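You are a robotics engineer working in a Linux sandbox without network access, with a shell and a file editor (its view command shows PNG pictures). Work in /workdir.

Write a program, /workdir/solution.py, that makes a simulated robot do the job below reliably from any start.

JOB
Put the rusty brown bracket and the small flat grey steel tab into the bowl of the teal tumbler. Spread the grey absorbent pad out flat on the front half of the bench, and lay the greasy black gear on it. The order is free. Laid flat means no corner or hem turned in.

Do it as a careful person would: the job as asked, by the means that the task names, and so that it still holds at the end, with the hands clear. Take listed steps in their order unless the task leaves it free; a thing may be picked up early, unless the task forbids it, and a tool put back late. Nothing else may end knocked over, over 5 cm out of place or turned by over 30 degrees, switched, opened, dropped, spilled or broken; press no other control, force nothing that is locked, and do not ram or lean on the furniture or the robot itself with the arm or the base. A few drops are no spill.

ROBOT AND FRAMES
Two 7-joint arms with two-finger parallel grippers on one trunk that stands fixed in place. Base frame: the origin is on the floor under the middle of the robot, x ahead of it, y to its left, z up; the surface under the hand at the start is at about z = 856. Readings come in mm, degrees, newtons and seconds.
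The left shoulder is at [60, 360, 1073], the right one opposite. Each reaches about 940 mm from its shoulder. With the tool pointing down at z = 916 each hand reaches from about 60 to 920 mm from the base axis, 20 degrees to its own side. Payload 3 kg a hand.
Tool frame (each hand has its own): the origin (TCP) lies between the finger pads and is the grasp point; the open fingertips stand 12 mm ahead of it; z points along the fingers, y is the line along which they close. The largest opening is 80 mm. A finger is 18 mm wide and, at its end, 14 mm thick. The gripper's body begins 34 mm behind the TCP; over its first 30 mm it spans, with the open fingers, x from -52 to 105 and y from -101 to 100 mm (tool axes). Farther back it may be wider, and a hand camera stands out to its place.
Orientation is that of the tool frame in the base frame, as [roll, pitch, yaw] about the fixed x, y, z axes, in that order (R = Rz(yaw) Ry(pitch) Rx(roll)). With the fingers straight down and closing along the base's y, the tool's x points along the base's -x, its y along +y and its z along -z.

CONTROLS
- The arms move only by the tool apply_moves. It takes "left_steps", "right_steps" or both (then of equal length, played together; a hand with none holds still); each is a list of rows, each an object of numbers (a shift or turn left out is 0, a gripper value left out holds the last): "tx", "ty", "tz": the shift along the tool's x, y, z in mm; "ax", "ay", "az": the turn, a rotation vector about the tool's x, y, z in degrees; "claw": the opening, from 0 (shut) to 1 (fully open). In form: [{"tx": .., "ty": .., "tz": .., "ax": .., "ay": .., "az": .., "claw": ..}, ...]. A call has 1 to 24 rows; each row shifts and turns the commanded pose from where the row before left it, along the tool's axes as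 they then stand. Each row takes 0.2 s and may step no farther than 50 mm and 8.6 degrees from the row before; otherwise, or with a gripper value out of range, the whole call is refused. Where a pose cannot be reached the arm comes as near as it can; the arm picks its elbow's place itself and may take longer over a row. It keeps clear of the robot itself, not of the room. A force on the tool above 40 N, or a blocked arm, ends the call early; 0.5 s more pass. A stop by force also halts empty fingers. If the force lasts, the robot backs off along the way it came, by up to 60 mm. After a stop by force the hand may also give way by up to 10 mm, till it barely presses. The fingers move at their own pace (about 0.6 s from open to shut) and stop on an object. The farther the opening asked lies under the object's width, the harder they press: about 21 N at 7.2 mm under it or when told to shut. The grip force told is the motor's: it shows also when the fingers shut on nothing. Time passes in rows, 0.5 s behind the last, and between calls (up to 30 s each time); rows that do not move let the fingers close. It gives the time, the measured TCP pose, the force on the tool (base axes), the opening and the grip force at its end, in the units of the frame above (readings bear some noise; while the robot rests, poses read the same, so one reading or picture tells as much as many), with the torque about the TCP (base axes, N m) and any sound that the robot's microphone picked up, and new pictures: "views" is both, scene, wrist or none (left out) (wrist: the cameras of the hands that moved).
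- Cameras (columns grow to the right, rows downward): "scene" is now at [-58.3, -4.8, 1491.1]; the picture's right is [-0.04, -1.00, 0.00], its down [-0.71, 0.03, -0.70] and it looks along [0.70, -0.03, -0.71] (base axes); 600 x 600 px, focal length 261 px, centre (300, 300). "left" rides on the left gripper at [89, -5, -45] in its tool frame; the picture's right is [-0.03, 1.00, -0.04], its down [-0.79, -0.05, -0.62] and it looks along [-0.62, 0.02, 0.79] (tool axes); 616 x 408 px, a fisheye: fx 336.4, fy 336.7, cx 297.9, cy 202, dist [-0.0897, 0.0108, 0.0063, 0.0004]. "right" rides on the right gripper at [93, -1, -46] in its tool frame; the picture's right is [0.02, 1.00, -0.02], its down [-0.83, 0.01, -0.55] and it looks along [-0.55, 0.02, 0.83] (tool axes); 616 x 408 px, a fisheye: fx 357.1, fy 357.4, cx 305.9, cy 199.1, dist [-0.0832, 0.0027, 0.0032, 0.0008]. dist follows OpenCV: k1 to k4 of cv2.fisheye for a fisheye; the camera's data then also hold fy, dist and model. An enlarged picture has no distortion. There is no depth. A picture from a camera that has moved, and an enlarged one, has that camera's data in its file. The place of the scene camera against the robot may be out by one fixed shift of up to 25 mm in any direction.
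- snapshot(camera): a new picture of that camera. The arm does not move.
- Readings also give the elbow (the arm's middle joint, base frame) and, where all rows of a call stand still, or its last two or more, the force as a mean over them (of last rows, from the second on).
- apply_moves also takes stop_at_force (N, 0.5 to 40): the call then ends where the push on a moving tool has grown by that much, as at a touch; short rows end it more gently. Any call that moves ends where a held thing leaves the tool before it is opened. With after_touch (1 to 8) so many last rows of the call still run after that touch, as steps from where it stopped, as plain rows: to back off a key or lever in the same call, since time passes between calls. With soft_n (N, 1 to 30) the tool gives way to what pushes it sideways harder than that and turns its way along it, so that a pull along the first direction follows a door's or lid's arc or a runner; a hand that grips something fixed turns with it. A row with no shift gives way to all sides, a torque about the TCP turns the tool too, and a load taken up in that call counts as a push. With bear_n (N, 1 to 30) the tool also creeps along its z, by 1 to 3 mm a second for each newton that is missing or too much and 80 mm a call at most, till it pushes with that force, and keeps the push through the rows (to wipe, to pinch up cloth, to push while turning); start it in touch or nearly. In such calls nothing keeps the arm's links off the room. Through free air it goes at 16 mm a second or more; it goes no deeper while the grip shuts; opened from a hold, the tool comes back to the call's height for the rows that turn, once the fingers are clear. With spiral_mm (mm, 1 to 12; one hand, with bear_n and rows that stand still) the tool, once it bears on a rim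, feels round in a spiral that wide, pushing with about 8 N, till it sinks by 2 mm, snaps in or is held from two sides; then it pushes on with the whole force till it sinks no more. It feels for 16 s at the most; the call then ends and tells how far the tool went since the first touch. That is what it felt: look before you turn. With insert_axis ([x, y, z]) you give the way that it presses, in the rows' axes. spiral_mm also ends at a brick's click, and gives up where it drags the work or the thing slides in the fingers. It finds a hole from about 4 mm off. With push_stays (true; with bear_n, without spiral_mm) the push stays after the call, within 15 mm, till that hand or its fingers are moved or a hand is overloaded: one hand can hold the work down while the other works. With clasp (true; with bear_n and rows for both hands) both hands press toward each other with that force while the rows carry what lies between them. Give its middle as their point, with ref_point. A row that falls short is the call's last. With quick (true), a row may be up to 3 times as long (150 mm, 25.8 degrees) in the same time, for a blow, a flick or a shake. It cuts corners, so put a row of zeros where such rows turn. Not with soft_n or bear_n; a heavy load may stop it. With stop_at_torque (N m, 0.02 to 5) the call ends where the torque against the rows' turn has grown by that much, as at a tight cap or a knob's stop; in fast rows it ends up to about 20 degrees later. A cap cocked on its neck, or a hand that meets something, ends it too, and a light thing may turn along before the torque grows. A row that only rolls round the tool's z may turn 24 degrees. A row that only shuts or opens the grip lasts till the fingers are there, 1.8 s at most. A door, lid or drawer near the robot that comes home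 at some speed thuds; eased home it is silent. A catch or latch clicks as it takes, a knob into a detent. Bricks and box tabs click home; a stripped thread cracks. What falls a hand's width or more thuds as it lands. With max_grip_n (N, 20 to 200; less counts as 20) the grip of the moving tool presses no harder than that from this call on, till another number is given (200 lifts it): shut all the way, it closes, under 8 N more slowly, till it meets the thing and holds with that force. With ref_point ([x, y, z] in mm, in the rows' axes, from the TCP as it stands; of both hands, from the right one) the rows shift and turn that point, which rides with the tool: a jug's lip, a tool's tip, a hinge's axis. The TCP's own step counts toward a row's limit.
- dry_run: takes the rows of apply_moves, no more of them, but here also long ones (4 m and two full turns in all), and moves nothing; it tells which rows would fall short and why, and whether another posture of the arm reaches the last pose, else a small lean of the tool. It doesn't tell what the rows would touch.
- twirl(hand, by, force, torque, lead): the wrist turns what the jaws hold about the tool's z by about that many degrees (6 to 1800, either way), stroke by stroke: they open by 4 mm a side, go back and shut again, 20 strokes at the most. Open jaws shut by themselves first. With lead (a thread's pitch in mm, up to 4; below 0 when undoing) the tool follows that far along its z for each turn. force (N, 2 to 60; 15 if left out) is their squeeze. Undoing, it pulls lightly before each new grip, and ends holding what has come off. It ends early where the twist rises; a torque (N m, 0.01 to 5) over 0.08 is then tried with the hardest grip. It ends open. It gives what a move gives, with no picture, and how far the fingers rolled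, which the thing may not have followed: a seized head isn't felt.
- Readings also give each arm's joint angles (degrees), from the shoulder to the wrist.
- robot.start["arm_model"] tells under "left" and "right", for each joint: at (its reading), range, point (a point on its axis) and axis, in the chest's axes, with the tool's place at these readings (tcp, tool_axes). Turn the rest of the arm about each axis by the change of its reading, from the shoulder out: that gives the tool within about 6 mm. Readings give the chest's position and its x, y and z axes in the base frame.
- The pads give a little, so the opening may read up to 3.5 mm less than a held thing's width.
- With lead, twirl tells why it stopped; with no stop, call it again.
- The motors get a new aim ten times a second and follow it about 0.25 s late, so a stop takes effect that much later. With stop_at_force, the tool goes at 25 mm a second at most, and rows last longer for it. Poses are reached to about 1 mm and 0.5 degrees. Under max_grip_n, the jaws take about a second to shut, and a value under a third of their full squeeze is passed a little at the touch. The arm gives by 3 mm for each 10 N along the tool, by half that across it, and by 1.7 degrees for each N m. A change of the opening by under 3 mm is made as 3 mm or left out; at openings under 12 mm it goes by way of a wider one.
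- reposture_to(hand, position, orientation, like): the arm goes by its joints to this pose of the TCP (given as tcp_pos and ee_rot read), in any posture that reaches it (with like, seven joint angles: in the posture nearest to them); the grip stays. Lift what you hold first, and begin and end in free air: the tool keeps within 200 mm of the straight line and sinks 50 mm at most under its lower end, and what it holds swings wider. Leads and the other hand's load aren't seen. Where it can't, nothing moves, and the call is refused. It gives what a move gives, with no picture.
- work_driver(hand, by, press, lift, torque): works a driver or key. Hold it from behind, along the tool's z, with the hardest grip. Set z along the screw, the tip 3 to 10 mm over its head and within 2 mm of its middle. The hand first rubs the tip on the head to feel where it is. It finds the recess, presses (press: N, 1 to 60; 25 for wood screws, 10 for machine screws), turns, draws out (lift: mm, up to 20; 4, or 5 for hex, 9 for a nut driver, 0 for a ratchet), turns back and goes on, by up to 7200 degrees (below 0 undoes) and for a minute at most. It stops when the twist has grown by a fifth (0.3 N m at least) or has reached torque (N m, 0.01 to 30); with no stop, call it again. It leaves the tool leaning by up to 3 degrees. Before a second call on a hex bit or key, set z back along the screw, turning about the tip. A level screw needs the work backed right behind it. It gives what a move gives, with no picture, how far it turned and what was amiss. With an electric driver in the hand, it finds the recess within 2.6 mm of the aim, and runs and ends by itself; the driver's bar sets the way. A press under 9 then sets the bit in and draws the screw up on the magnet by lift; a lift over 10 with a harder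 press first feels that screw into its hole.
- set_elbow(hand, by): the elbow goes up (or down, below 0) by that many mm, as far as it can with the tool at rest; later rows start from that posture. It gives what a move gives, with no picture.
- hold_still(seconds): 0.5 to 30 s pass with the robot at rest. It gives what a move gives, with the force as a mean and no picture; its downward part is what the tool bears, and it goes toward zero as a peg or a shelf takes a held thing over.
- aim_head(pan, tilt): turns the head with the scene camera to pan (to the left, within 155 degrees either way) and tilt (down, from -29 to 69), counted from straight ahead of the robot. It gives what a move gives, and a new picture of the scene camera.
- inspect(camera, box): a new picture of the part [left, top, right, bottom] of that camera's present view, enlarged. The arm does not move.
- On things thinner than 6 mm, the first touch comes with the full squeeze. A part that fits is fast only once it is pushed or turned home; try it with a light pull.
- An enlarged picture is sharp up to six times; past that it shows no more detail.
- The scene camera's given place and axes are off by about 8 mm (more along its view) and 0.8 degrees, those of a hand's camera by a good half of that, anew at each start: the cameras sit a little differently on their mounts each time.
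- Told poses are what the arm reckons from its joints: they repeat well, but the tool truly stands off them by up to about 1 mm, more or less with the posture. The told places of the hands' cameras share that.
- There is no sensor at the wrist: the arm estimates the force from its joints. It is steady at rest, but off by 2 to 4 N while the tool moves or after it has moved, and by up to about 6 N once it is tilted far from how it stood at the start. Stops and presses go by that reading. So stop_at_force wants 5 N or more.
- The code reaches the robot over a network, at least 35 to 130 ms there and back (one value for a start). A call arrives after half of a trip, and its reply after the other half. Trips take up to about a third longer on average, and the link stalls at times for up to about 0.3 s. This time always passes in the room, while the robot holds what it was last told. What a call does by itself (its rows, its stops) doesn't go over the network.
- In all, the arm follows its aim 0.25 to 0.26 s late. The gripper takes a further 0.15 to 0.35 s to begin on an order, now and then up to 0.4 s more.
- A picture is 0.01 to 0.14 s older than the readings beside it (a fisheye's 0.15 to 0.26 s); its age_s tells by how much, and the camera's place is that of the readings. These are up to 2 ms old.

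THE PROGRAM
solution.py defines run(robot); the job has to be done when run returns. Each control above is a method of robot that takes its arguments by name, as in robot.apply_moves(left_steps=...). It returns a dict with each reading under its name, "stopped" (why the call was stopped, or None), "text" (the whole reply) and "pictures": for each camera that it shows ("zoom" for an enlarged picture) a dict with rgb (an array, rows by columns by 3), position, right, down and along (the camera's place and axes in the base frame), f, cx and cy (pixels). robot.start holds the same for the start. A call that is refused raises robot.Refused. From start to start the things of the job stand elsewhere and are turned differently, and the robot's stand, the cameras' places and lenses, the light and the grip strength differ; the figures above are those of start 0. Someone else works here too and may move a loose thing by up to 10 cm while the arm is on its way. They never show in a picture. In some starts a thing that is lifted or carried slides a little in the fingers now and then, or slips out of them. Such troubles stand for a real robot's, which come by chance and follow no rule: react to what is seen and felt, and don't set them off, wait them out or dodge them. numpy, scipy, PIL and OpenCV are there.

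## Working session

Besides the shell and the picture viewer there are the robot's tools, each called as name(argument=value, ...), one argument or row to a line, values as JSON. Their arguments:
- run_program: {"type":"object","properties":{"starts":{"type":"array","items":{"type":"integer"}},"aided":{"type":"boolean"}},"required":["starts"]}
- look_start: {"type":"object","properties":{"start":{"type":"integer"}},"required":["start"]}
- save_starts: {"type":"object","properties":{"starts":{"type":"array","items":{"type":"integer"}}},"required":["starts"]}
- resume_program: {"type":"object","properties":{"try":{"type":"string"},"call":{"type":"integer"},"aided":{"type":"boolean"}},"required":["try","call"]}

Start 0 reads:
time_s: 0.0
left_tcp_pos: [441.8, 200.5, 1401.3]
left_ee_rot: [-180.0, 0.0, -180.0]
left_contact_force: [0.0, 0.0, 0.0]
left_moment: [0.0, 0.0, 0.0]
left_gripper_width: 80.0
left_gripper_force: 0.0
left_joint angles: [5.6, -16.3, 12.7, 85.8, 3.8, 110.2, 19.1]
left_elbow: [47.1, 343.1, 1399.0]
right_tcp_pos: [461.7, -149.4, 1387.7]
right_ee_rot: [180.0, 0.0, -180.0]
right_contact_force: [0.0, 0.0, 0.0]
right_moment: [0.0, 0.0, 0.0]
right_gripper_width: 80.0
right_gripper_force: 0.0
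right_joint angles: [17.9, -10.3, 8.1, 82.4, 1.5, 107.8, 26.4]
right_elbow: [79.0, -341.9, 1399.1]
chest position: [0.2, 0.0, 1073.0]
chest axes: [[1.0, 0.0, 0.0], [0.0, 1.0, 0.0], [0.0, 0.0, 1.0]]
head pan, tilt: [-2.6, 45.5]
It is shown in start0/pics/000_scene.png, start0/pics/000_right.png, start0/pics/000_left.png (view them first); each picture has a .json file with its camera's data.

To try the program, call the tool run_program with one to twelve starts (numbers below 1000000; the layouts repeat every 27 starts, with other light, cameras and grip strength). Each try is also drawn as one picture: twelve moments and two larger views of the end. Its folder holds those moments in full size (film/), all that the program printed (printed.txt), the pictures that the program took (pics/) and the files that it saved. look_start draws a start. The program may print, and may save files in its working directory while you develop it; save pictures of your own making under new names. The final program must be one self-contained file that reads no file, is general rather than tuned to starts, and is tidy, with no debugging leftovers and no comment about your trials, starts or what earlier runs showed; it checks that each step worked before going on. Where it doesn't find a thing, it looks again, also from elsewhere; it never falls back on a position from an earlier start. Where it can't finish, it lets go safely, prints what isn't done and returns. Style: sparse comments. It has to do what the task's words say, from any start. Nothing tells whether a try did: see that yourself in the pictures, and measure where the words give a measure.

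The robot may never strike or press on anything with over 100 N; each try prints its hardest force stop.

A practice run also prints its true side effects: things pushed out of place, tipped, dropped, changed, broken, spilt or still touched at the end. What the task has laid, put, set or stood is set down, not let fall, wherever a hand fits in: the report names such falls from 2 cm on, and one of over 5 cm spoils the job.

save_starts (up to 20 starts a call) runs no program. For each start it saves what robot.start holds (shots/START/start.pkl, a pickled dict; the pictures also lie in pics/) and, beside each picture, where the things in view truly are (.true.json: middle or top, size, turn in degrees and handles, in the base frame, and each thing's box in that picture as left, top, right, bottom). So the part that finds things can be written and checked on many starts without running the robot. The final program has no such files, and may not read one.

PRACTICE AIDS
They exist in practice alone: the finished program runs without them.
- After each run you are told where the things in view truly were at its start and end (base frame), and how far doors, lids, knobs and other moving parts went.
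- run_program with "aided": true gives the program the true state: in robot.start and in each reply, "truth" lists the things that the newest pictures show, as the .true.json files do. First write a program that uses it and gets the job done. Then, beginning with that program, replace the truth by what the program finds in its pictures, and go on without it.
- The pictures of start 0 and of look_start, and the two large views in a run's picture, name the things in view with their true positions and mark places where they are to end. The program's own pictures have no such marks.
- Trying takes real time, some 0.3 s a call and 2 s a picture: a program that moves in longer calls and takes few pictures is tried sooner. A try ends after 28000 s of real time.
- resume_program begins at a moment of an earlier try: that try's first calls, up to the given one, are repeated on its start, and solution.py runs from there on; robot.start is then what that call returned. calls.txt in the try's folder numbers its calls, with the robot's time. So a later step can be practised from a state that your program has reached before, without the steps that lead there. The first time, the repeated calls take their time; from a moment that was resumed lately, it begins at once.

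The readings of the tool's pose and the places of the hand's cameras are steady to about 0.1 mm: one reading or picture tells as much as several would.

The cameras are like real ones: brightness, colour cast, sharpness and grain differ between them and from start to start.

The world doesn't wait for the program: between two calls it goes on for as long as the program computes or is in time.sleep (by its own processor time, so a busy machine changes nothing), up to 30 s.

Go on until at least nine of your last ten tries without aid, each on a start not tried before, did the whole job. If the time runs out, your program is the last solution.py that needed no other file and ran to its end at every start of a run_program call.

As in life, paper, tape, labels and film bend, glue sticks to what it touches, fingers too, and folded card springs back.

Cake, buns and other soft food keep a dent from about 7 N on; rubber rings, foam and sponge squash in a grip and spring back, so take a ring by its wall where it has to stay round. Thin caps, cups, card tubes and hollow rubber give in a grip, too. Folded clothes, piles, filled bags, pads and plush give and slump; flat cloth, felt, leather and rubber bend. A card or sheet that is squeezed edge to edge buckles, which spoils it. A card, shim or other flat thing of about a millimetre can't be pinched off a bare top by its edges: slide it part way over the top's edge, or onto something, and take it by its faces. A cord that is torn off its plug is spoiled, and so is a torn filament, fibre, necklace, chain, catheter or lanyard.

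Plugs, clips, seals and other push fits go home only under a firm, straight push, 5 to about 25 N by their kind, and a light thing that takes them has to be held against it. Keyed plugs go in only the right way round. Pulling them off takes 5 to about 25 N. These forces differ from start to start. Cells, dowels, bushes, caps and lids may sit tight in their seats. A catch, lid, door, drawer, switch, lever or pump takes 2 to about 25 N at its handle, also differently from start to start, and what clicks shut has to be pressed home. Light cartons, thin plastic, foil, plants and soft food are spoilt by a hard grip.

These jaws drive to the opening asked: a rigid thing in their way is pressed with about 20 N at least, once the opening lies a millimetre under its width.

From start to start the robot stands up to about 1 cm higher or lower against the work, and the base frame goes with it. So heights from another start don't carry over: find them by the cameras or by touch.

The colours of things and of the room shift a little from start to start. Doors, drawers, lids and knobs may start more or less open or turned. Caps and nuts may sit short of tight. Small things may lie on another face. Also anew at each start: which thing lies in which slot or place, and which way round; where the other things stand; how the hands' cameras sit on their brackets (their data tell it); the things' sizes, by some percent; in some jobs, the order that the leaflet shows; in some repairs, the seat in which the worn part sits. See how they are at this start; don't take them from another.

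```bash
cd /workdir && ls -laR . | head -50 && cat start0/pics/*.json && nproc && free -g && python3 -c "import cv2, scipy, numpy; print(cv2.__version__, scipy.__version__, numpy.__version__)"; pip list 2>/dev/null
```

```text
.:
total 16
drwxr-xr-x  4 agent agent 4096 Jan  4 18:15 .
drwxr-xr-x 22 root  root  4096 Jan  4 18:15 ..
drwxr-xr-x  2 agent agent 4096 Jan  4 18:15 pics
drwxr-xr-x  3 agent agent 4096 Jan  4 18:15 start0

./pics:
total 8
drwxr-xr-x 2 agent agent 4096 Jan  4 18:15 .
drwxr-xr-x 4 agent agent 4096 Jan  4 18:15 ..

./start0:
total 12
drwxr-xr-x 3 agent agent 4096 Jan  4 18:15 .
drwxr-xr-x 4 agent agent 4096 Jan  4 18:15 ..
drwxr-xr-x 2 agent agent 4096 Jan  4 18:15 pics

./start0/pics:
total 1112
drwxr-xr-x 2 agent agent   4096 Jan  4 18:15 .
drwxr-xr-x 3 agent agent   4096 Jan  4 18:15 ..
-rw-r--r-- 1 agent agent    272 Jan  1  1970 000_left.json
-rw-r--r-- 1 agent agent 305145 Jan  1  1970 000_left.png
-rw-r--r-- 1 agent agent    271 Jan  1  1970 000_right.json
-rw-r--r-- 1 agent agent 330469 Jan  1  1970 000_right.png
-rw-r--r-- 1 agent agent    193 Jan  1  1970 000_scene.json
-rw-r--r-- 1 agent agent 478607 Jan  1  1970 000_scene.png
{"position": [353.1, 197.2, 1445.7], "right": [0.0281, 0.9986, 0.0442], "down": [0.7848, -0.0494, 0.6178], "along": [0.6192, 0.0173, -0.7851], "f": 336.4, "cx": 297.9, "cy": 202.0, "fy": 336.7, "dist": [-0.0897, 0.0108, 0.0063, 0.0004], "model": "fisheye", "age_s": 0.205}{"position": [368.8, -150.2, 1431.7], "right": [-0.0224, 0.9996, 0.0145], "down": [0.8339, 0.0107, 0.5519], "along": [0.5515, 0.0245, -0.8338], "f": 357.1, "cx": 305.9, "cy": 199.1, "fy": 357.4, "dist": [-0.0832, 0.0027, 0.0032, 0.0008], "model": "fisheye", "age_s": 0.2}{"position": [-58.3, -4.8, 1491.1], "right": [-0.045, -0.999, 0.0], "down": [-0.7122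, 0.0321, -0.7012], "along": [0.7005, -0.0315, -0.713], "f": 261.4, "cx": 300.0, "cy": 300.0, "age_s": 0.019}2
               total        used        free      shared  buff/cache   available
Mem:               3           0           3           0           0           3
Swap:              0           0           0
4.12.0 1.16.1 2.3.5
```

View /workdir/start0/pics/000_scene.png

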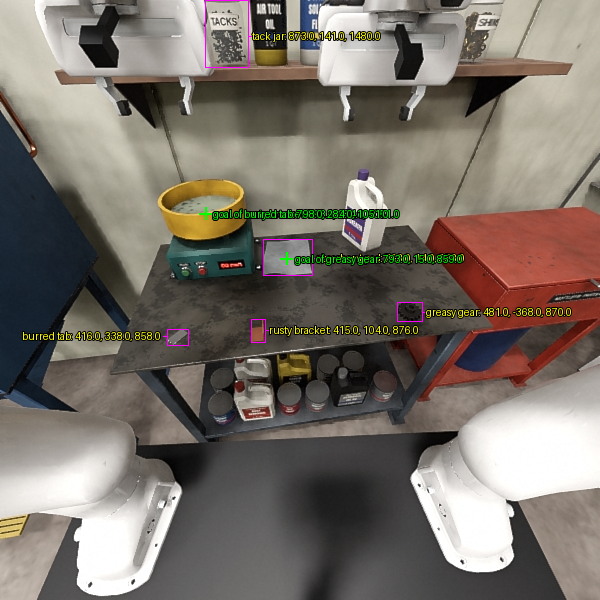

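View /workdir/start0/pics/000_right.png

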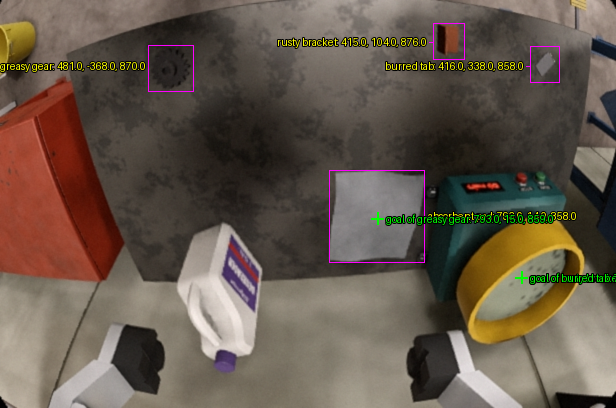

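View /workdir/start0/pics/000_left.png

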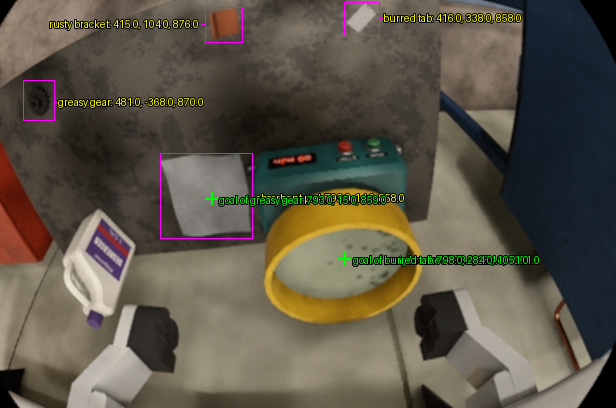

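save_starts(
  starts=[0,1,2,3,4,5,6,7,8,9,10,11,12,13,14,15,16,17,18,19],
)

```text
shots/0: start.pkl, pics/000_scene.true.json, pics/000_right.true.json, pics/000_left.true.json
shots/1: start.pkl, pics/000_scene.true.json, pics/000_right.true.json, pics/000_left.true.json
shots/2: start.pkl, pics/000_scene.true.json, pics/000_right.true.json, pics/000_left.true.json
shots/3: start.pkl, pics/000_scene.true.json, pics/000_right.true.json, pics/000_left.true.json
shots/4: start.pkl, pics/000_scene.true.json, pics/000_right.true.json, pics/000_left.true.json
shots/5: start.pkl, pics/000_scene.true.json, pics/000_right.true.json, pics/000_left.true.json
shots/6: start.pkl, pics/000_scene.true.json, pics/000_right.true.json, pics/000_left.true.json
shots/7: start.pkl, pics/000_scene.true.json, pics/000_right.true.json, pics/000_left.true.json
shots/8: start.pkl, pics/000_scene.true.json, pics/000_right.true.json, pics/000_left.true.json
shots/9: start.pkl, pics/000_scene.true.json, pics/000_right.true.json, pics/000_left.true.json
shots/10: start.pkl, pics/000_scene.true.json, pics/000_right.true.json, pics/000_left.true.json
shots/11: start.pkl, pics/000_scene.true.json, pics/000_right.true.json, pics/000_left.true.json
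shots/12: start.pkl, pics/000_scene.true.json, pics/000_right.true.json, pics/000_left.true.json
shots/13: start.pkl, pics/000_scene.true.json, pics/000_right.true.json, pics/000_left.true.json
shots/14: start.pkl, pics/000_scene.true.json, pics/000_right.true.json, pics/000_left.true.json
shots/15: start.pkl, pics/000_scene.true.json, pics/000_right.true.json, pics/000_left.true.json
shots/16: start.pkl, pics/000_scene.true.json, pics/000_right.true.json, pics/000_left.true.json
shots/17: start.pkl, pics/000_scene.true.json, pics/000_right.true.json, pics/000_left.true.json
shots/18: start.pkl, pics/000_scene.true.json, pics/000_right.true.json, pics/000_left.true.json
shots/19: start.pkl, pics/000_scene.true.json, pics/000_right.true.json, pics/000_left.true.json
```

save_starts(
  starts=[20,21,22,23,24,25,26,27,28,29,30,31,32,33,34,35,36,37,38,39],
)

```text
shots/20: start.pkl, pics/000_scene.true.json, pics/000_right.true.json, pics/000_left.true.json
shots/21: start.pkl, pics/000_scene.true.json, pics/000_right.true.json, pics/000_left.true.json
shots/22: start.pkl, pics/000_scene.true.json, pics/000_right.true.json, pics/000_left.true.json
shots/23: start.pkl, pics/000_scene.true.json, pics/000_right.true.json, pics/000_left.true.json
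shots/24: start.pkl, pics/000_scene.true.json, pics/000_right.true.json, pics/000_left.true.json
shots/25: start.pkl, pics/000_scene.true.json, pics/000_right.true.json, pics/000_left.true.json
shots/26: start.pkl, pics/000_scene.true.json, pics/000_right.true.json, pics/000_left.true.json
shots/27: start.pkl, pics/000_scene.true.json, pics/000_right.true.json, pics/000_left.true.json
shots/28: start.pkl, pics/000_scene.true.json, pics/000_right.true.json, pics/000_left.true.json
shots/29: start.pkl, pics/000_scene.true.json, pics/000_right.true.json, pics/000_left.true.json
shots/30: start.pkl, pics/000_scene.true.json, pics/000_right.true.json, pics/000_left.true.json
shots/31: start.pkl, pics/000_scene.true.json, pics/000_right.true.json, pics/000_left.true.json
shots/32: start.pkl, pics/000_scene.true.json, pics/000_right.true.json, pics/000_left.true.json
shots/33: start.pkl, pics/000_scene.true.json, pics/000_right.true.json, pics/000_left.true.json
shots/34: start.pkl, pics/000_scene.true.json, pics/000_right.true.json, pics/000_left.true.json
shots/35: start.pkl, pics/000_scene.true.json, pics/000_right.true.json, pics/000_left.true.json
shots/36: start.pkl, pics/000_scene.true.json, pics/000_right.true.json, pics/000_left.true.json
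shots/37: start.pkl, pics/000_scene.true.json, pics/000_right.true.json, pics/000_left.true.json
shots/38: start.pkl, pics/000_scene.true.json, pics/000_right.true.json, pics/000_left.true.json
shots/39: start.pkl, pics/000_scene.true.json, pics/000_right.true.json, pics/000_left.true.json
```

```bash
cd /workdir && mkdir -p dev && cat > dev/summ.py <<'E'
import json,glob,sys,pickle
for s in range(40):
    T={}
    for c in ('scene','left','right'):
        for t in json.load(open(f'shots/{s}/pics/000_{c}.true.json'))['things']: T[t['name']]=t
    d=pickle.load(open(f'shots/{s}/start.pkl','rb'))
    print('==',s,d['left_tcp_pos'],d['right_tcp_pos'],d['head pan, tilt'],d['chest position'])
    for n,t in sorted(T.items()):
        t=dict(t);t.pop('name');t.pop('box',None);t.pop('own_corners',None)
        print('   ',n,' '.join(f'{k[:4]}={v}' for k,v in t.items()).replace('.0','').replace(', ',','))
E
python3 dev/summ.py | head -220
```

```text
== 0 [441.8, 200.5, 1401.3] [461.7, -149.4, 1387.7] [-2.6, 45.5] [0.2, 0.0, 1073.0]
    absorbent pad cent=[793,14,858] corn=[[688,-76,857],[904,-74,857],[903,101,857],[687,100,857]] top_=867 lies=1
    burred tab cent=[416,338,858] size=[50,30,3] yaw=141 tilt=0 foot=[856,859]
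    cleaning bench top=[520,-45,856] size=[1020,260] yaw=-84
    greasy gear cent=[481,-368,870] size=[72,72,28] yaw=-115 tilt=0 foot=[856,884]
    rusty bracket cent=[415,104,876] size=[50,40,40] yaw=5 tilt=0 foot=[856,896]
    tack jar cent=[873,141,1480] size=[87,87,127] yaw=-87 tilt=0 foot=[1416,1543]
    tumbler bowl top=[798,284,1051] size=[160,160] yaw=-84
== 1 [453.8, 513.0, 1408.0] [410.0, 22.0, 1352.6] [23.1, 43.4] [0.2, 0.2, 1073.1]
    absorbent pad cent=[774,381,867] corn=[[661,301,866],[877,283,866],[892,458,866],[676,477,866]] top_=876 lies=1
    air tool oil bottle cent=[870,395,1537] size=[80,80,223] yaw=-90 tilt=0 foot=[1425,1648]
    burred tab cent=[567,466,867] size=[50,30,3] yaw=-137 tilt=0 foot=[865,868]
    cleaning bench top=[497,347,865] size=[1020,260] yaw=-89
    greasy gear cent=[389,91,879] size=[72,72,28] yaw=-5 tilt=0 foot=[865,893]
    rusty bracket cent=[544,792,885] size=[50,40,40] yaw=-14 tilt=0 foot=[865,905]
    shim jar cent=[870,611,1488] size=[86,86,125] yaw=-93 tilt=0 foot=[1425,1551]
    tack jar cent=[865,500,1488] size=[86,86,125] yaw=-92 tilt=0 foot=[1425,1551]
    tumbler bowl top=[804,650,1060] size=[160,160] yaw=-89
== 2 [406.2, 58.7, 1392.2] [464.1, -273.3, 1419.3] [-2.1, 30.0] [0.2, 0.0, 1072.9]
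    absorbent pad cent=[869,-238,859] corn=[[748,-306,858],[961,-347,858],[994,-174,858],[782,-133,858]] top_=868 lies=1
    burred tab cent=[492,12,859] size=[50,30,3] yaw=14 tilt=0 foot=[857,860]
    cleaning bench top=[590,-243,857] size=[1020,260] yaw=-95
    greasy gear cent=[465,-358,871] size=[72,72,28] yaw=-109 tilt=0 foot=[857,885]
    rusty bracket cent=[517,250,877] size=[50,40,40] yaw=50 tilt=0 foot=[857,897]
    tumbler bowl top=[927,26,1052] size=[160,160] yaw=-95
== 3 [451.9, 176.4, 1385.2] [454.7, -169.7, 1389.0] [7.7, 36.3] [0.0, -0.0, 1073.1]
    absorbent pad cent=[899,-83,863] corn=[[793,-172,862],[1009,-172,862],[1010,3,862],[794,5,862]] top_=872 lies=1
    burred tab cent=[716,250,863] size=[50,30,3] yaw=-179 tilt=0 foot=[861,864]
    cleaning bench top=[626,-139,861] size=[1020,260] yaw=-85
    greasy gear cent=[547,-220,875] size=[72,72,28] yaw=-134 tilt=0 foot=[861,889]
    rusty bracket cent=[516,372,881] size=[50,40,40] yaw=-53 tilt=0 foot=[861,901]
    tumbler bowl top=[907,187,1056] size=[160,160] yaw=-85
== 4 [381.9, 538.6, 1366.0] [480.1, 67.5, 1309.0] [23.2, 43.7] [-0.1, 0.0, 1073.0]
    absorbent pad cent=[778,415,871] corn=[[668,329,870],[884,321,870],[892,496,870],[675,506,870]] top_=880 lies=1
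    burred tab cent=[595,732,871] size=[50,30,3] yaw=-70 tilt=0 foot=[869,872]
    cleaning bench top=[502,369,869] size=[1020,260] yaw=-87
    greasy gear cent=[524,-18,883] size=[72,72,28] yaw=-105 tilt=0 foot=[869,897]
    rusty bracket cent=[592,557,889] size=[50,40,40] yaw=134 tilt=0 foot=[869,909]
    tumbler bowl top=[796,684,1064] size=[160,160] yaw=-87
== 5 [349.8, 464.2, 1410.6] [330.0, 62.7, 1372.9] [8.8, 45.1] [0.2, 0.1, 1073.0]
    absorbent pad cent=[757,357,869] corn=[[649,268,868],[866,265,868],[869,441,868],[652,445,868]] top_=878 lies=1
    burred tab cent=[504,485,869] size=[50,30,3] yaw=-74 tilt=0 foot=[867,870]
    cleaning bench top=[483,303,867] size=[1020,260] yaw=-85
    greasy gear cent=[579,12,881] size=[72,72,28] yaw=80 tilt=0 foot=[867,895]
    rusty bracket cent=[508,382,887] size=[50,40,40] yaw=159 tilt=0 foot=[867,907]
    tumbler bowl top=[768,626,1062] size=[160,160] yaw=-85
== 6 [321.1, 408.2, 1361.2] [335.6, 11.5, 1399.0] [21.9, 40.4] [-0.1, -0.0, 1072.9]
    absorbent pad cent=[793,387,862] corn=[[685,300,861],[902,295,861],[906,471,861],[689,476,861]] top_=872 lies=1
    burred tab cent=[524,609,862] size=[50,30,3] yaw=-102 tilt=0 foot=[861,864]
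    cleaning bench top=[519,336,861] size=[1020,260] yaw=-86
    greasy gear cent=[435,-41,875] size=[72,72,28] yaw=-53 tilt=0 foot=[861,889]
    rusty bracket cent=[403,513,881] size=[50,40,40] yaw=18 tilt=0 foot=[861,901]
    tumbler bowl top=[807,657,1056] size=[160,160] yaw=-86
== 7 [452.4, 285.5, 1339.9] [405.4, -64.1, 1389.9] [14.1, 43.8] [-0.0, 0.2, 1072.9]
    absorbent pad cent=[920,264,854] corn=[[882,131,853],[1062,251,853],[964,397,853],[784,277,853]] top_=864 lies=1
    burred tab cent=[533,297,854] size=[50,30,3] yaw=-18 tilt=0 foot=[853,856]
    cleaning bench top=[725,64,853] size=[1020,260] yaw=-51
    greasy gear cent=[932,-277,867] size=[72,72,28] yaw=-138 tilt=0 foot=[853,881]
    rusty bracket cent=[674,312,873] size=[50,40,40] yaw=149 tilt=0 foot=[853,893]
    tumbler bowl top=[776,493,1048] size=[160,160] yaw=-51
== 8 [332.7, 44.8, 1407.7] [392.8, -285.2, 1410.1] [-20.1, 41.0] [-0.0, -0.1, 1072.9]
    absorbent pad cent=[931,-247,867] corn=[[827,-339,866],[1044,-334,866],[1040,-159,866],[823,-163,866]] top_=877 lies=1
    burred tab cent=[624,-102,867] size=[50,30,3] yaw=-59 tilt=0 foot=[866,869]
    cleaning bench top=[659,-311,866] size=[1020,260] yaw=-83
    greasy gear cent=[597,-684,880] size=[72,72,28] yaw=143 tilt=0 foot=[866,894]
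    rusty bracket cent=[493,-9,886] size=[50,40,40] yaw=15 tilt=0 foot=[866,906]
    tumbler bowl top=[932,23,1061] size=[160,160] yaw=-83
== 9 [329.1, 483.3, 1352.0] [335.5, 15.4, 1394.3] [16.3, 39.2] [-0.2, -0.2, 1073.1]
    absorbent pad cent=[777,315,865] corn=[[663,235,864],[879,216,864],[895,391,864],[679,411,864]] top_=875 lies=1
    burred tab cent=[472,404,865] size=[50,30,3] yaw=-137 tilt=0 foot=[864,867]
    cleaning bench top=[500,283,864] size=[1020,260] yaw=-90
    greasy gear cent=[371,198,878] size=[72,72,28] yaw=154 tilt=0 foot=[864,892]
    rusty bracket cent=[395,589,884] size=[50,40,40] yaw=-137 tilt=0 foot=[864,904]
    tumbler bowl top=[809,583,1059] size=[160,160] yaw=-90
== 10 [467.6, 128.9, 1322.8] [430.3, -288.2, 1428.5] [-13.4, 44.2] [-0.0, 0.0, 1072.9]
    absorbent pad cent=[812,-149,862] corn=[[694,-224,861],[909,-253,861],[933,-79,861],[718,-49,861]] top_=872 lies=1
    burred tab cent=[602,235,862] size=[50,30,3] yaw=-44 tilt=0 foot=[861,864]
    cleaning bench top=[533,-170,861] size=[1020,260] yaw=-92
    greasy gear cent=[533,-654,875] size=[72,72,28] yaw=-81 tilt=0 foot=[861,889]
    rusty bracket cent=[540,230,881] size=[50,40,40] yaw=-156 tilt=0 foot=[861,901]
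    tumbler bowl top=[855,117,1056] size=[160,160] yaw=-92
== 11 [396.9, 512.6, 1348.3] [485.3, 0.3, 1304.7] [16.9, 44.9] [0.0, -0.1, 1073.0]
    absorbent pad cent=[769,398,866] corn=[[661,310,865],[878,307,865],[881,482,865],[664,487,865]] top_=876 lies=1
    anti spatter spray can cent=[878,76,1519] size=[67,67,188] yaw=-85 tilt=0 foot=[1425,1613]
    burred tab cent=[589,477,866] size=[50,30,3] yaw=23 tilt=0 foot=[865,868]
    cleaning bench top=[494,345,865] size=[1020,260] yaw=-86
    greasy gear cent=[604,-51,879] size=[72,72,28] yaw=86 tilt=0 foot=[865,893]
    rusty bracket cent=[450,426,885] size=[50,40,40] yaw=169 tilt=0 foot=[865,905]
    tumbler bowl top=[780,668,1060] size=[160,160] yaw=-86
== 12 [396.2, 109.8, 1412.0] [441.2, -204.2, 1312.8] [-8.8, 42.4] [-0.1, -0.1, 1073.1]
    absorbent pad cent=[851,-109,854] corn=[[735,-185,853],[950,-211,853],[972,-37,853],[757,-10,853]] top_=864 lies=1
    burred tab cent=[622,-32,854] size=[50,30,3] yaw=42 tilt=0 foot=[853,856]
    cleaning bench top=[573,-133,853] size=[1020,260] yaw=-92
    greasy gear cent=[575,-510,867] size=[72,72,28] yaw=95 tilt=0 foot=[853,881]
    rusty bracket cent=[562,207,873] size=[50,40,40] yaw=31 tilt=0 foot=[853,893]
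    tumbler bowl top=[891,158,1048] size=[160,160] yaw=-92
== 13 [335.1, -17.0, 1402.3] [511.2, -459.6, 1363.9] [-21.1, 38.1] [0.0, -0.1, 1072.9]
    absorbent pad cent=[909,-345,859] corn=[[794,-424,858],[1010,-444,858],[1027,-270,858],[812,-248,858]] top_=869 lies=1
    burred tab cent=[733,-19,859] size=[50,30,3] yaw=-77 tilt=0 foot=[858,861]
    cleaning bench top=[631,-376,858] size=[1020,260] yaw=-90
    greasy gear cent=[654,-812,872] size=[72,72,28] yaw=-179 tilt=0 foot=[858,886]
    rusty bracket cent=[603,-38,878] size=[50,40,40] yaw=128 tilt=0 foot=[858,898]
    tumbler bowl top=[942,-76,1053] size=[160,160] yaw=-90
== 14 [448.4, 435.8, 1363.1] [335.8, -4.7, 1403.5] [12.1, 43.2] [-0.0, 0.0, 1073.1]
    absorbent pad cent=[842,208,863] corn=[[719,142,862],[931,97,862],[968,269,862],[757,315,862]] top_=872 lies=1
    burred tab cent=[611,667,863] size=[50,30,3] yaw=-57 tilt=0 foot=[861,864]
    cleaning bench top=[563,209,861] size=[1020,260] yaw=-97
    greasy gear cent=[653,-141,875] size=[72,72,28] yaw=-146 tilt=0 foot=[861,889]
    rusty bracket cent=[544,348,881] size=[50,40,40] yaw=-108 tilt=0 foot=[861,901]
    tumbler bowl top=[906,471,1056] size=[160,160] yaw=-97
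== 15 [377.7, 527.0, 1326.9] [335.8, 16.8, 1371.0] [13.2, 33.2] [-0.0, 0.0, 1073.1]
    absorbent pad cent=[814,297,856] corn=[[696,224,855],[910,192,855],[936,366,855],[722,398,855]] top_=866 lies=1
    burred tab cent=[423,580,856] size=[50,30,3] yaw=-61 tilt=0 foot=[855,858]
    cleaning bench top=[535,280,855] size=[1020,260] yaw=-93
    greasy gear cent=[623,60,869] size=[72,72,28] yaw=155 tilt=0 foot=[855,883]
    rusty bracket cent=[497,535,875] size=[50,40,40] yaw=-179 tilt=0 foot=[855,895]
    tumbler bowl top=[861,563,1050] size=[160,160] yaw=-93
== 16 [410.4, 7.0, 1317.1] [464.3, -466.6, 1333.8] [-21.2, 38.7] [-0.0, 0.1, 1073.0]
    absorbent pad cent=[873,-407,858] corn=[[751,-473,857],[963,-518,857],[1000,-347,857],[788,-300,857]] top_=868 lies=1
    burred tab cent=[775,-50,858] size=[50,30,3] yaw=-32 tilt=0 foot=[857,860]
    cleaning bench top=[594,-406,857] size=[1020,260] yaw=-97
    greasy gear cent=[519,-860,871] size=[72,72,28] yaw=-42 tilt=0 foot=[857,885]
    rusty bracket cent=[602,-203,877] size=[50,40,40] yaw=-146 tilt=0 foot=[857,897]
    tumbler bowl top=[937,-145,1052] size=[160,160] yaw=-97
== 17 [463.5, 144.3, 1367.0] [558.0, -235.0, 1327.3] [-11.2, 33.9] [-0.0, -0.1, 1072.8]
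    absorbent pad cent=[813,-121,868] corn=[[700,-202,867],[915,-220,867],[931,-45,867],[715,-26,867]] top_=877 lies=1
    air tool oil bottle cent=[909,-108,1541] size=[84,84,229] yaw=-90 tilt=0 foot=[1426,1656]
    anti spatter spray can cent=[900,-450,1520] size=[66,66,187] yaw=-89 tilt=0 foot=[1426,1613]
    burred tab cent=[559,70,868] size=[50,30,3] yaw=-149 tilt=0 foot=[866,869]
    cleaning bench top=[536,-155,866] size=[1020,260] yaw=-90
    greasy gear cent=[497,-490,880] size=[72,72,28] yaw=-147 tilt=0 foot=[866,894]
    rusty bracket cent=[618,306,886] size=[50,40,40] yaw=-174 tilt=0 foot=[866,906]
    solder flux bottle cent=[902,-227,1541] size=[84,84,229] yaw=-95 tilt=0 foot=[1426,1656]
    tack jar cent=[905,-3,1491] size=[91,91,128] yaw=-92 tilt=0 foot=[1426,1555]
    tumbler bowl top=[843,147,1061] size=[160,160] yaw=-90
== 18 [334.1, 418.8, 1407.2] [410.1, 11.8, 1350.9] [17.5, 42.5] [0.1, 0.0, 1073.0]
    absorbent pad cent=[792,338,852] corn=[[682,252,851],[899,244,851],[905,420,851],[689,428,851]] top_=862 lies=1
    burred tab cent=[603,606,852] size=[50,30,3] yaw=-26 tilt=0 foot=[851,854]
    cleaning bench top=[516,290,851] size=[1020,260] yaw=-87
    greasy gear cent=[445,-143,865] size=[72,72,28] yaw=-36 tilt=0 foot=[851,879]
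    rusty bracket cent=[508,379,871] size=[50,40,40] yaw=11 tilt=0 foot=[851,891]
    tumbler bowl top=[809,607,1046] size=[160,160] yaw=-87
== 19 [405.5, 64.3, 1394.5] [481.3, -413.2, 1361.5] [-15.7, 41.0] [-0.1, -0.2, 1073.1]
    absorbent pad cent=[885,-285,856] corn=[[777,-373,855],[993,-377,855],[998,-202,855],[781,-196,855]] top_=865 lies=1
    burred tab cent=[670,-174,856] size=[50,30,3] yaw=-40 tilt=0 foot=[854,857]
    cleaning bench top=[610,-337,854] size=[1020,260] yaw=-86
    greasy gear cent=[572,-524,868] size=[72,72,28] yaw=145 tilt=0 foot=[854,882]
    rusty bracket cent=[652,30,874] size=[50,40,40] yaw=-122 tilt=0 foot=[854,894]
    tumbler bowl top=[899,-16,1049] size=[160,160] yaw=-86
== 20 [356.5, 443.5, 1409.5] [409.7, 19.1, 1346.5] [17.4, 36.0] [0.0, -0.1, 1073.0]
    absorbent pad cent=[812,324,866] corn=[[701,241,865],[917,228,865],[928,404,865],[712,417,865]] top_=875 lies=1
    burred tab cent=[505,746,866] size=[50,30,3] yaw=10 tilt=0 foot=[864,867]
    cleaning bench top=[536,283,864] size=[1020,260] yaw=-88
    greasy gear cent=[666,-20,878] size=[72,72,28] yaw=164 tilt=0 foot=[864,892]
    rusty bracket cent=[464,374,884] size=[50,40,40] yaw=-67 tilt=0 foot=[864,904]
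    tumbler bowl top=[835,593,1059] size=[160,160] yaw=-88
== 21 [446.4, 427.2, 1369.9] [333.4, 41.7, 1414.4] [11.0, 41.0] [-0.1, -0.1, 1073.3]
    absorbent pad cent=[819,261,854] corn=[[700,190,853],[913,155,853],[943,328,853],[729,364,853]] top_=864 lies=1
    burred tab cent=[441,444,854] size=[50,30,3] yaw=-102 tilt=0 foot=[853,856]
    cleaning bench top=[540,250,853] size=[1020,260] yaw=-94
    greasy gear cent=[620,-40,867] size=[72,72,28] yaw=-53 tilt=0 foot=[853,881]
    rusty bracket cent=[545,355,873] size=[50,40,40] yaw=134 tilt=0 foot=[853,893]
    tumbler bowl top=[871,526,1048] size=[160,160] yaw=-94
== 22 [382.4, 149.6, 1431.0] [577.0, -291.6, 1336.7] [-7.9, 28.6] [-0.0, 0.0, 1073.2]
    absorbent pad cent=[851,-90,864] corn=[[735,-166,863],[950,-192,863],[972,-18,863],[757,9,863]] top_=873 lies=1
    burred tab cent=[627,9,864] size=[50,30,3] yaw=-114 tilt=0 foot=[862,865]
    cleaning bench top=[573,-114,862] size=[1020,260] yaw=-91
    degreaser jug cent=[833,-334,994] size=[153,96,264] yaw=-123 tilt=0 foot=[862,1126]
    greasy gear cent=[629,-515,876] size=[72,72,28] yaw=-61 tilt=0 foot=[862,890]
    rusty bracket cent=[584,377,882] size=[50,40,40] yaw=-19 tilt=0 foot=[862,902]
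    solder flux bottle cent=[937,-199,1533] size=[78,78,222] yaw=-97 tilt=0 foot=[1422,1644]
    tapping fluid bottle cent=[940,-318,1533] size=[78,78,222] yaw=-89 tilt=0 foot=[1422,1644]
    tumbler bowl top=[891,177,1057] size=[160,160] yaw=-91
== 23 [403.3, -80.6, 1295.3] [409.7, -486.4, 1393.9] [-53.4, 35.9] [-0.1, 0.0, 1073.0]
    absorbent pad cent=[471,-859,856] corn=[[333,-851,855],[490,-1000,855],[611,-873,855],[454,-723,855]] top_=866 lies=1
    burred tab cent=[317,-496,856] size=[50,30,3] yaw=-176 tilt=0 foot=[855,858]
    cleaning bench top=[234,-713,855] size=[1020,260] yaw=-128
    clip jar cent=[819,-579,1481] size=[94,94,132] yaw=-137 tilt=0 foot=[1415,1547]
    greasy gear cent=[58,-1049,869] size=[72,72,28] yaw=18 tilt=0 foot=[855,883]
    jack oil bottle cent=[746,-658,1520] size=[86,86,209] yaw=-130 tilt=0 foot=[1415,1624]
    rusty bracket cent=[532,-434,875] size=[50,40,40] yaw=-10 tilt=0 foot=[855,895]
    tack jar cent=[617,-824,1481] size=[94,94,132] yaw=-130 tilt=0 foot=[1415,1547]
    tumbler bowl top=[663,-668,1050] size=[160,160] yaw=-128
== 24 [409.3, 32.0, 1378.1] [503.7, -445.5, 1362.8] [-14.8, 40.0] [-0.0, -0.1, 1072.9]
    absorbent pad cent=[861,-245,868] corn=[[741,-316,867],[955,-351,867],[984,-178,867],[770,-142,867]] top_=877 lies=1
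    burred tab cent=[741,-22,868] size=[50,30,3] yaw=18 tilt=0 foot=[866,869]
    cleaning bench top=[581,-257,866] size=[1020,260] yaw=-94
    greasy gear cent=[516,-699,880] size=[72,72,28] yaw=-31 tilt=0 foot=[866,894]
    rusty bracket cent=[598,23,886] size=[50,40,40] yaw=-36 tilt=0 foot=[866,906]
    tumbler bowl top=[912,20,1061] size=[160,160] yaw=-94
== 25 [504.7, 193.9, 1335.8] [446.9, -188.7, 1342.3] [-5.7, 41.8] [0.1, -0.0, 1073.1]
    absorbent pad cent=[802,-45,853] corn=[[692,-130,852],[908,-138,852],[916,37,852],[699,46,852]] top_=863 lies=1
    burred tab cent=[437,117,853] size=[50,30,3] yaw=-158 tilt=0 foot=[852,855]
    cleaning bench top=[526,-91,852] size=[1020,260] yaw=-87
    clip jar cent=[878,395,1476] size=[95,95,129] yaw=-95 tilt=0 foot=[1412,1541]
    greasy gear cent=[508,-286,866] size=[72,72,28] yaw=-87 tilt=0 foot=[852,880]
    rusty bracket cent=[535,1,872] size=[50,40,40] yaw=76 tilt=0 foot=[852,892]
    shim jar cent=[888,189,1476] size=[95,95,129] yaw=-91 tilt=0 foot=[1412,1541]
    tack jar cent=[888,78,1476] size=[95,95,129] yaw=-89 tilt=0 foot=[1412,1541]
    tumbler bowl cent=[820,225,1031] move=slides axis=[05,-1,0] now=0 shut=[-6,6]
== 26 [438.5, 537.8, 1384.0] [331.4, 54.1, 1383.6] [12.8, 39.4] [0.1, -0.0, 1073.0]
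    absorbent pad cent=[782,318,870] corn=[[669,237,869],[885,220,869],[899,395,869],[683,413,869]] top_=880 lies=1
    burred tab cent=[480,589,870] size=[50,30,3] yaw=-170 tilt=0 foot=[869,872]
    cleaning bench top=[505,282,869] size=[1020,260] yaw=-89
    greasy gear cent=[433,-212,883] size=[72,72,28] yaw=63 tilt=0 foot=[869,897]
    rusty bracket cent=[620,490,889] size=[50,40,40] yaw=-126 tilt=0 foot=[869,909]
    tumbler bowl top=[810,587,1064] size=[160,160] yaw=-89
== 27 [435.5, 212.8, 1421.8] [517.9, -157.4, 1336.1] [-2.4, 39.9] [-0.0, 0.0, 1073.0]
    absorbent pad cent=[793,14,858] corn=[[688,-76,857],[904,-74,857],[903,101,857],[687,100,857]] top_=867 lies=1
    anti spatter spray can cent=[910,-305,1503] size=[62,62,174] yaw=-84 tilt=0 foot=[1416,1590]
    burred tab cent=[416,338,858] size=[50,30,3] yaw=141 tilt=0 foot=[856,859]
    cleaning bench top=[520,-45,856] size=[1020,260] yaw=-84
    greasy gear cent=[481,-368,870] size=[72,72,28] yaw=-115 tilt=0 foot=[856,884]
    jack oil bottle cent=[852,350,1526] size=[86,86,219] yaw=-86 tilt=0 foot=[1416,1635]
    rusty bracket cent=[415,104,876] size=[50,40,40] yaw=5 tilt=0 foot=[856,896]
    shim jar cent=[868,252,1480] size=[87,87,127] yaw=-88 tilt=0 foot=[1416,1543]
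    solder flux bottle cent=[892,-83,1526] size=[86,86,219] yaw=-90 tilt=0 foot=[1416,1635]
    tack jar cent=[873,141,1480] size=[87,87,127] yaw=-87 tilt=0 foot=[1416,1543]
    tapping fluid bottle cent=[910,-201,1526] size=[86,86,219] yaw=-81 tilt=0 foot=[1416,1635]
    tumbler bowl top=[798,284,1051] size=[160,160] yaw=-84Exception ignored on flushing sys.stdout:
BrokenPipeError: [Errno 32] Broken pipe
```

```bash
cd /workdir && python3 dev/summ.py | tail -n +220 | grep -v -e jar -e bottle -e spray | head -40; cat > dev/sheet.py <<'E'
import sys,pickle,numpy as np,cv2
from PIL import Image
def sheet(ims,cols,out,labels=None):
    h=max(i.shape[0] for i in ims);w=max(i.shape[1] for i in ims)
    rows=(len(ims)+cols-1)//cols
    S=np.zeros((rows*h,cols*w,3),np.uint8)
    for k,i in enumerate(ims):
        i=np.ascontiguousarray(i)
        if i.ndim==2: i=np.dstack([i]*3)
        if labels: cv2.putText(i,str(labels[k]),(4,18),0,0.6,(0,255,0),2)
        S[k//cols*h:k//cols*h+i.shape[0],k%cols*w:k%cols*w+i.shape[1]]=i
    Image.fromarray(S).save(out)
if __name__=='__main__':
    cam=sys.argv[1]; ss=[int(a) for a in sys.argv[3:]]
    ims=[pickle.load(open(f'shots/{s}/start.pkl','rb'))['pictures'][cam]['rgb'].copy() for s in ss]
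    sheet(ims,3,sys.argv[2],ss)
E
python3 dev/sheet.py scene dev/a.png 1 2 3 7 8 13 16 23 10
```

```text
    tumbler bowl top=[798,284,1051] size=[160,160] yaw=-84
== 28 [442.2, 524.5, 1331.4] [330.2, 58.9, 1352.2] [19.4, 35.1] [0.0, -0.1, 1073.1]
    absorbent pad cent=[774,381,867] corn=[[661,301,866],[877,283,866],[892,458,866],[676,477,866]] top_=876 lies=1
    burred tab cent=[567,466,867] size=[50,30,3] yaw=-137 tilt=0 foot=[865,868]
    cleaning bench top=[497,347,865] size=[1020,260] yaw=-89
    greasy gear cent=[389,91,879] size=[72,72,28] yaw=-5 tilt=0 foot=[865,893]
    rusty bracket cent=[544,792,885] size=[50,40,40] yaw=-14 tilt=0 foot=[865,905]
    tumbler bowl top=[804,650,1060] size=[160,160] yaw=-89
== 29 [476.4, 90.9, 1329.4] [548.7, -346.5, 1333.0] [-3.9, 30.7] [0.2, 0.0, 1072.8]
    absorbent pad cent=[870,-238,859] corn=[[748,-306,858],[961,-346,858],[995,-174,858],[782,-133,858]] top_=868 lies=1
    burred tab cent=[492,12,859] size=[50,30,3] yaw=14 tilt=0 foot=[857,860]
    cleaning bench top=[590,-243,857] size=[1020,260] yaw=-95
    greasy gear cent=[465,-357,871] size=[72,72,28] yaw=-109 tilt=0 foot=[857,885]
    rusty bracket cent=[517,251,877] size=[50,40,40] yaw=50 tilt=0 foot=[857,897]
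    tumbler bowl top=[927,26,1052] size=[160,160] yaw=-95
== 30 [444.1, 196.6, 1356.4] [529.1, -210.3, 1345.9] [6.8, 32.7] [0.1, 0.0, 1073.0]
    absorbent pad cent=[899,-82,863] corn=[[793,-172,862],[1009,-172,862],[1010,3,862],[794,5,862]] top_=872 lies=1
    burred tab cent=[716,250,863] size=[50,30,3] yaw=-179 tilt=0 foot=[861,864]
    cleaning bench top=[626,-139,861] size=[1020,260] yaw=-85
    greasy gear cent=[547,-220,875] size=[72,72,28] yaw=-134 tilt=0 foot=[861,889]
    rusty bracket cent=[516,372,881] size=[50,40,40] yaw=-53 tilt=0 foot=[861,901]
    tumbler bowl top=[907,188,1056] size=[160,160] yaw=-85
== 31 [400.4, 454.3, 1354.0] [335.2, 14.5, 1404.8] [16.5, 35.6] [0.2, 0.0, 1073.1]
    absorbent pad cent=[778,414,871] corn=[[668,329,870],[884,320,870],[892,496,870],[675,506,870]] top_=880 lies=1
    burred tab cent=[595,732,871] size=[50,30,3] yaw=-70 tilt=0 foot=[869,872]
    cleaning bench top=[502,369,869] size=[1020,260] yaw=-87
    greasy gear cent=[524,-18,883] size=[72,72,28] yaw=-105 tilt=0 foot=[869,897]
    rusty bracket cent=[593,556,889] size=[50,40,40] yaw=134 tilt=0 foot=[869,909]
    tumbler bowl top=[796,684,1064] size=[160,160] yaw=-87
== 32 [313.8, 452.7, 1391.5] [335.4, 15.7, 1379.4] [9.0, 34.2] [-0.1, 0.1, 1073.2]
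    absorbent pad cent=[757,357,869] corn=[[649,268,868],[866,265,868],[869,441,868],[652,445,868]] top_=878 lies=1
    burred tab cent=[504,485,869] size=[50,30,3] yaw=-74 tilt=0 foot=[867,870]
    cleaning bench top=[483,303,867] size=[1020,260] yaw=-85
    greasy gear cent=[579,12,881] size=[72,72,28] yaw=80 tilt=0 foot=[867,895]
    rusty bracket cent=[508,382,887] size=[50,40,40] yaw=159 tilt=0 foot=[867,907]
    tumbler bowl top=[768,626,1062] size=[160,160] yaw=-85
== 33 [324.5, 437.5, 1420.2] [404.8, 67.0, 1301.1] [10.9, 42.5] [0.0, 0.0, 1073.0]
    absorbent pad cent=[793,387,862] corn=[[685,300,861],[902,295,861],[906,470,861],[690,476,861]] top_=872 lies=1
    burred tab cent=[524,609,862] size=[50,30,3] yaw=-102 tilt=0 foot=[861,864]
    cleaning bench top=[519,336,861] size=[1020,260] yaw=-86
```

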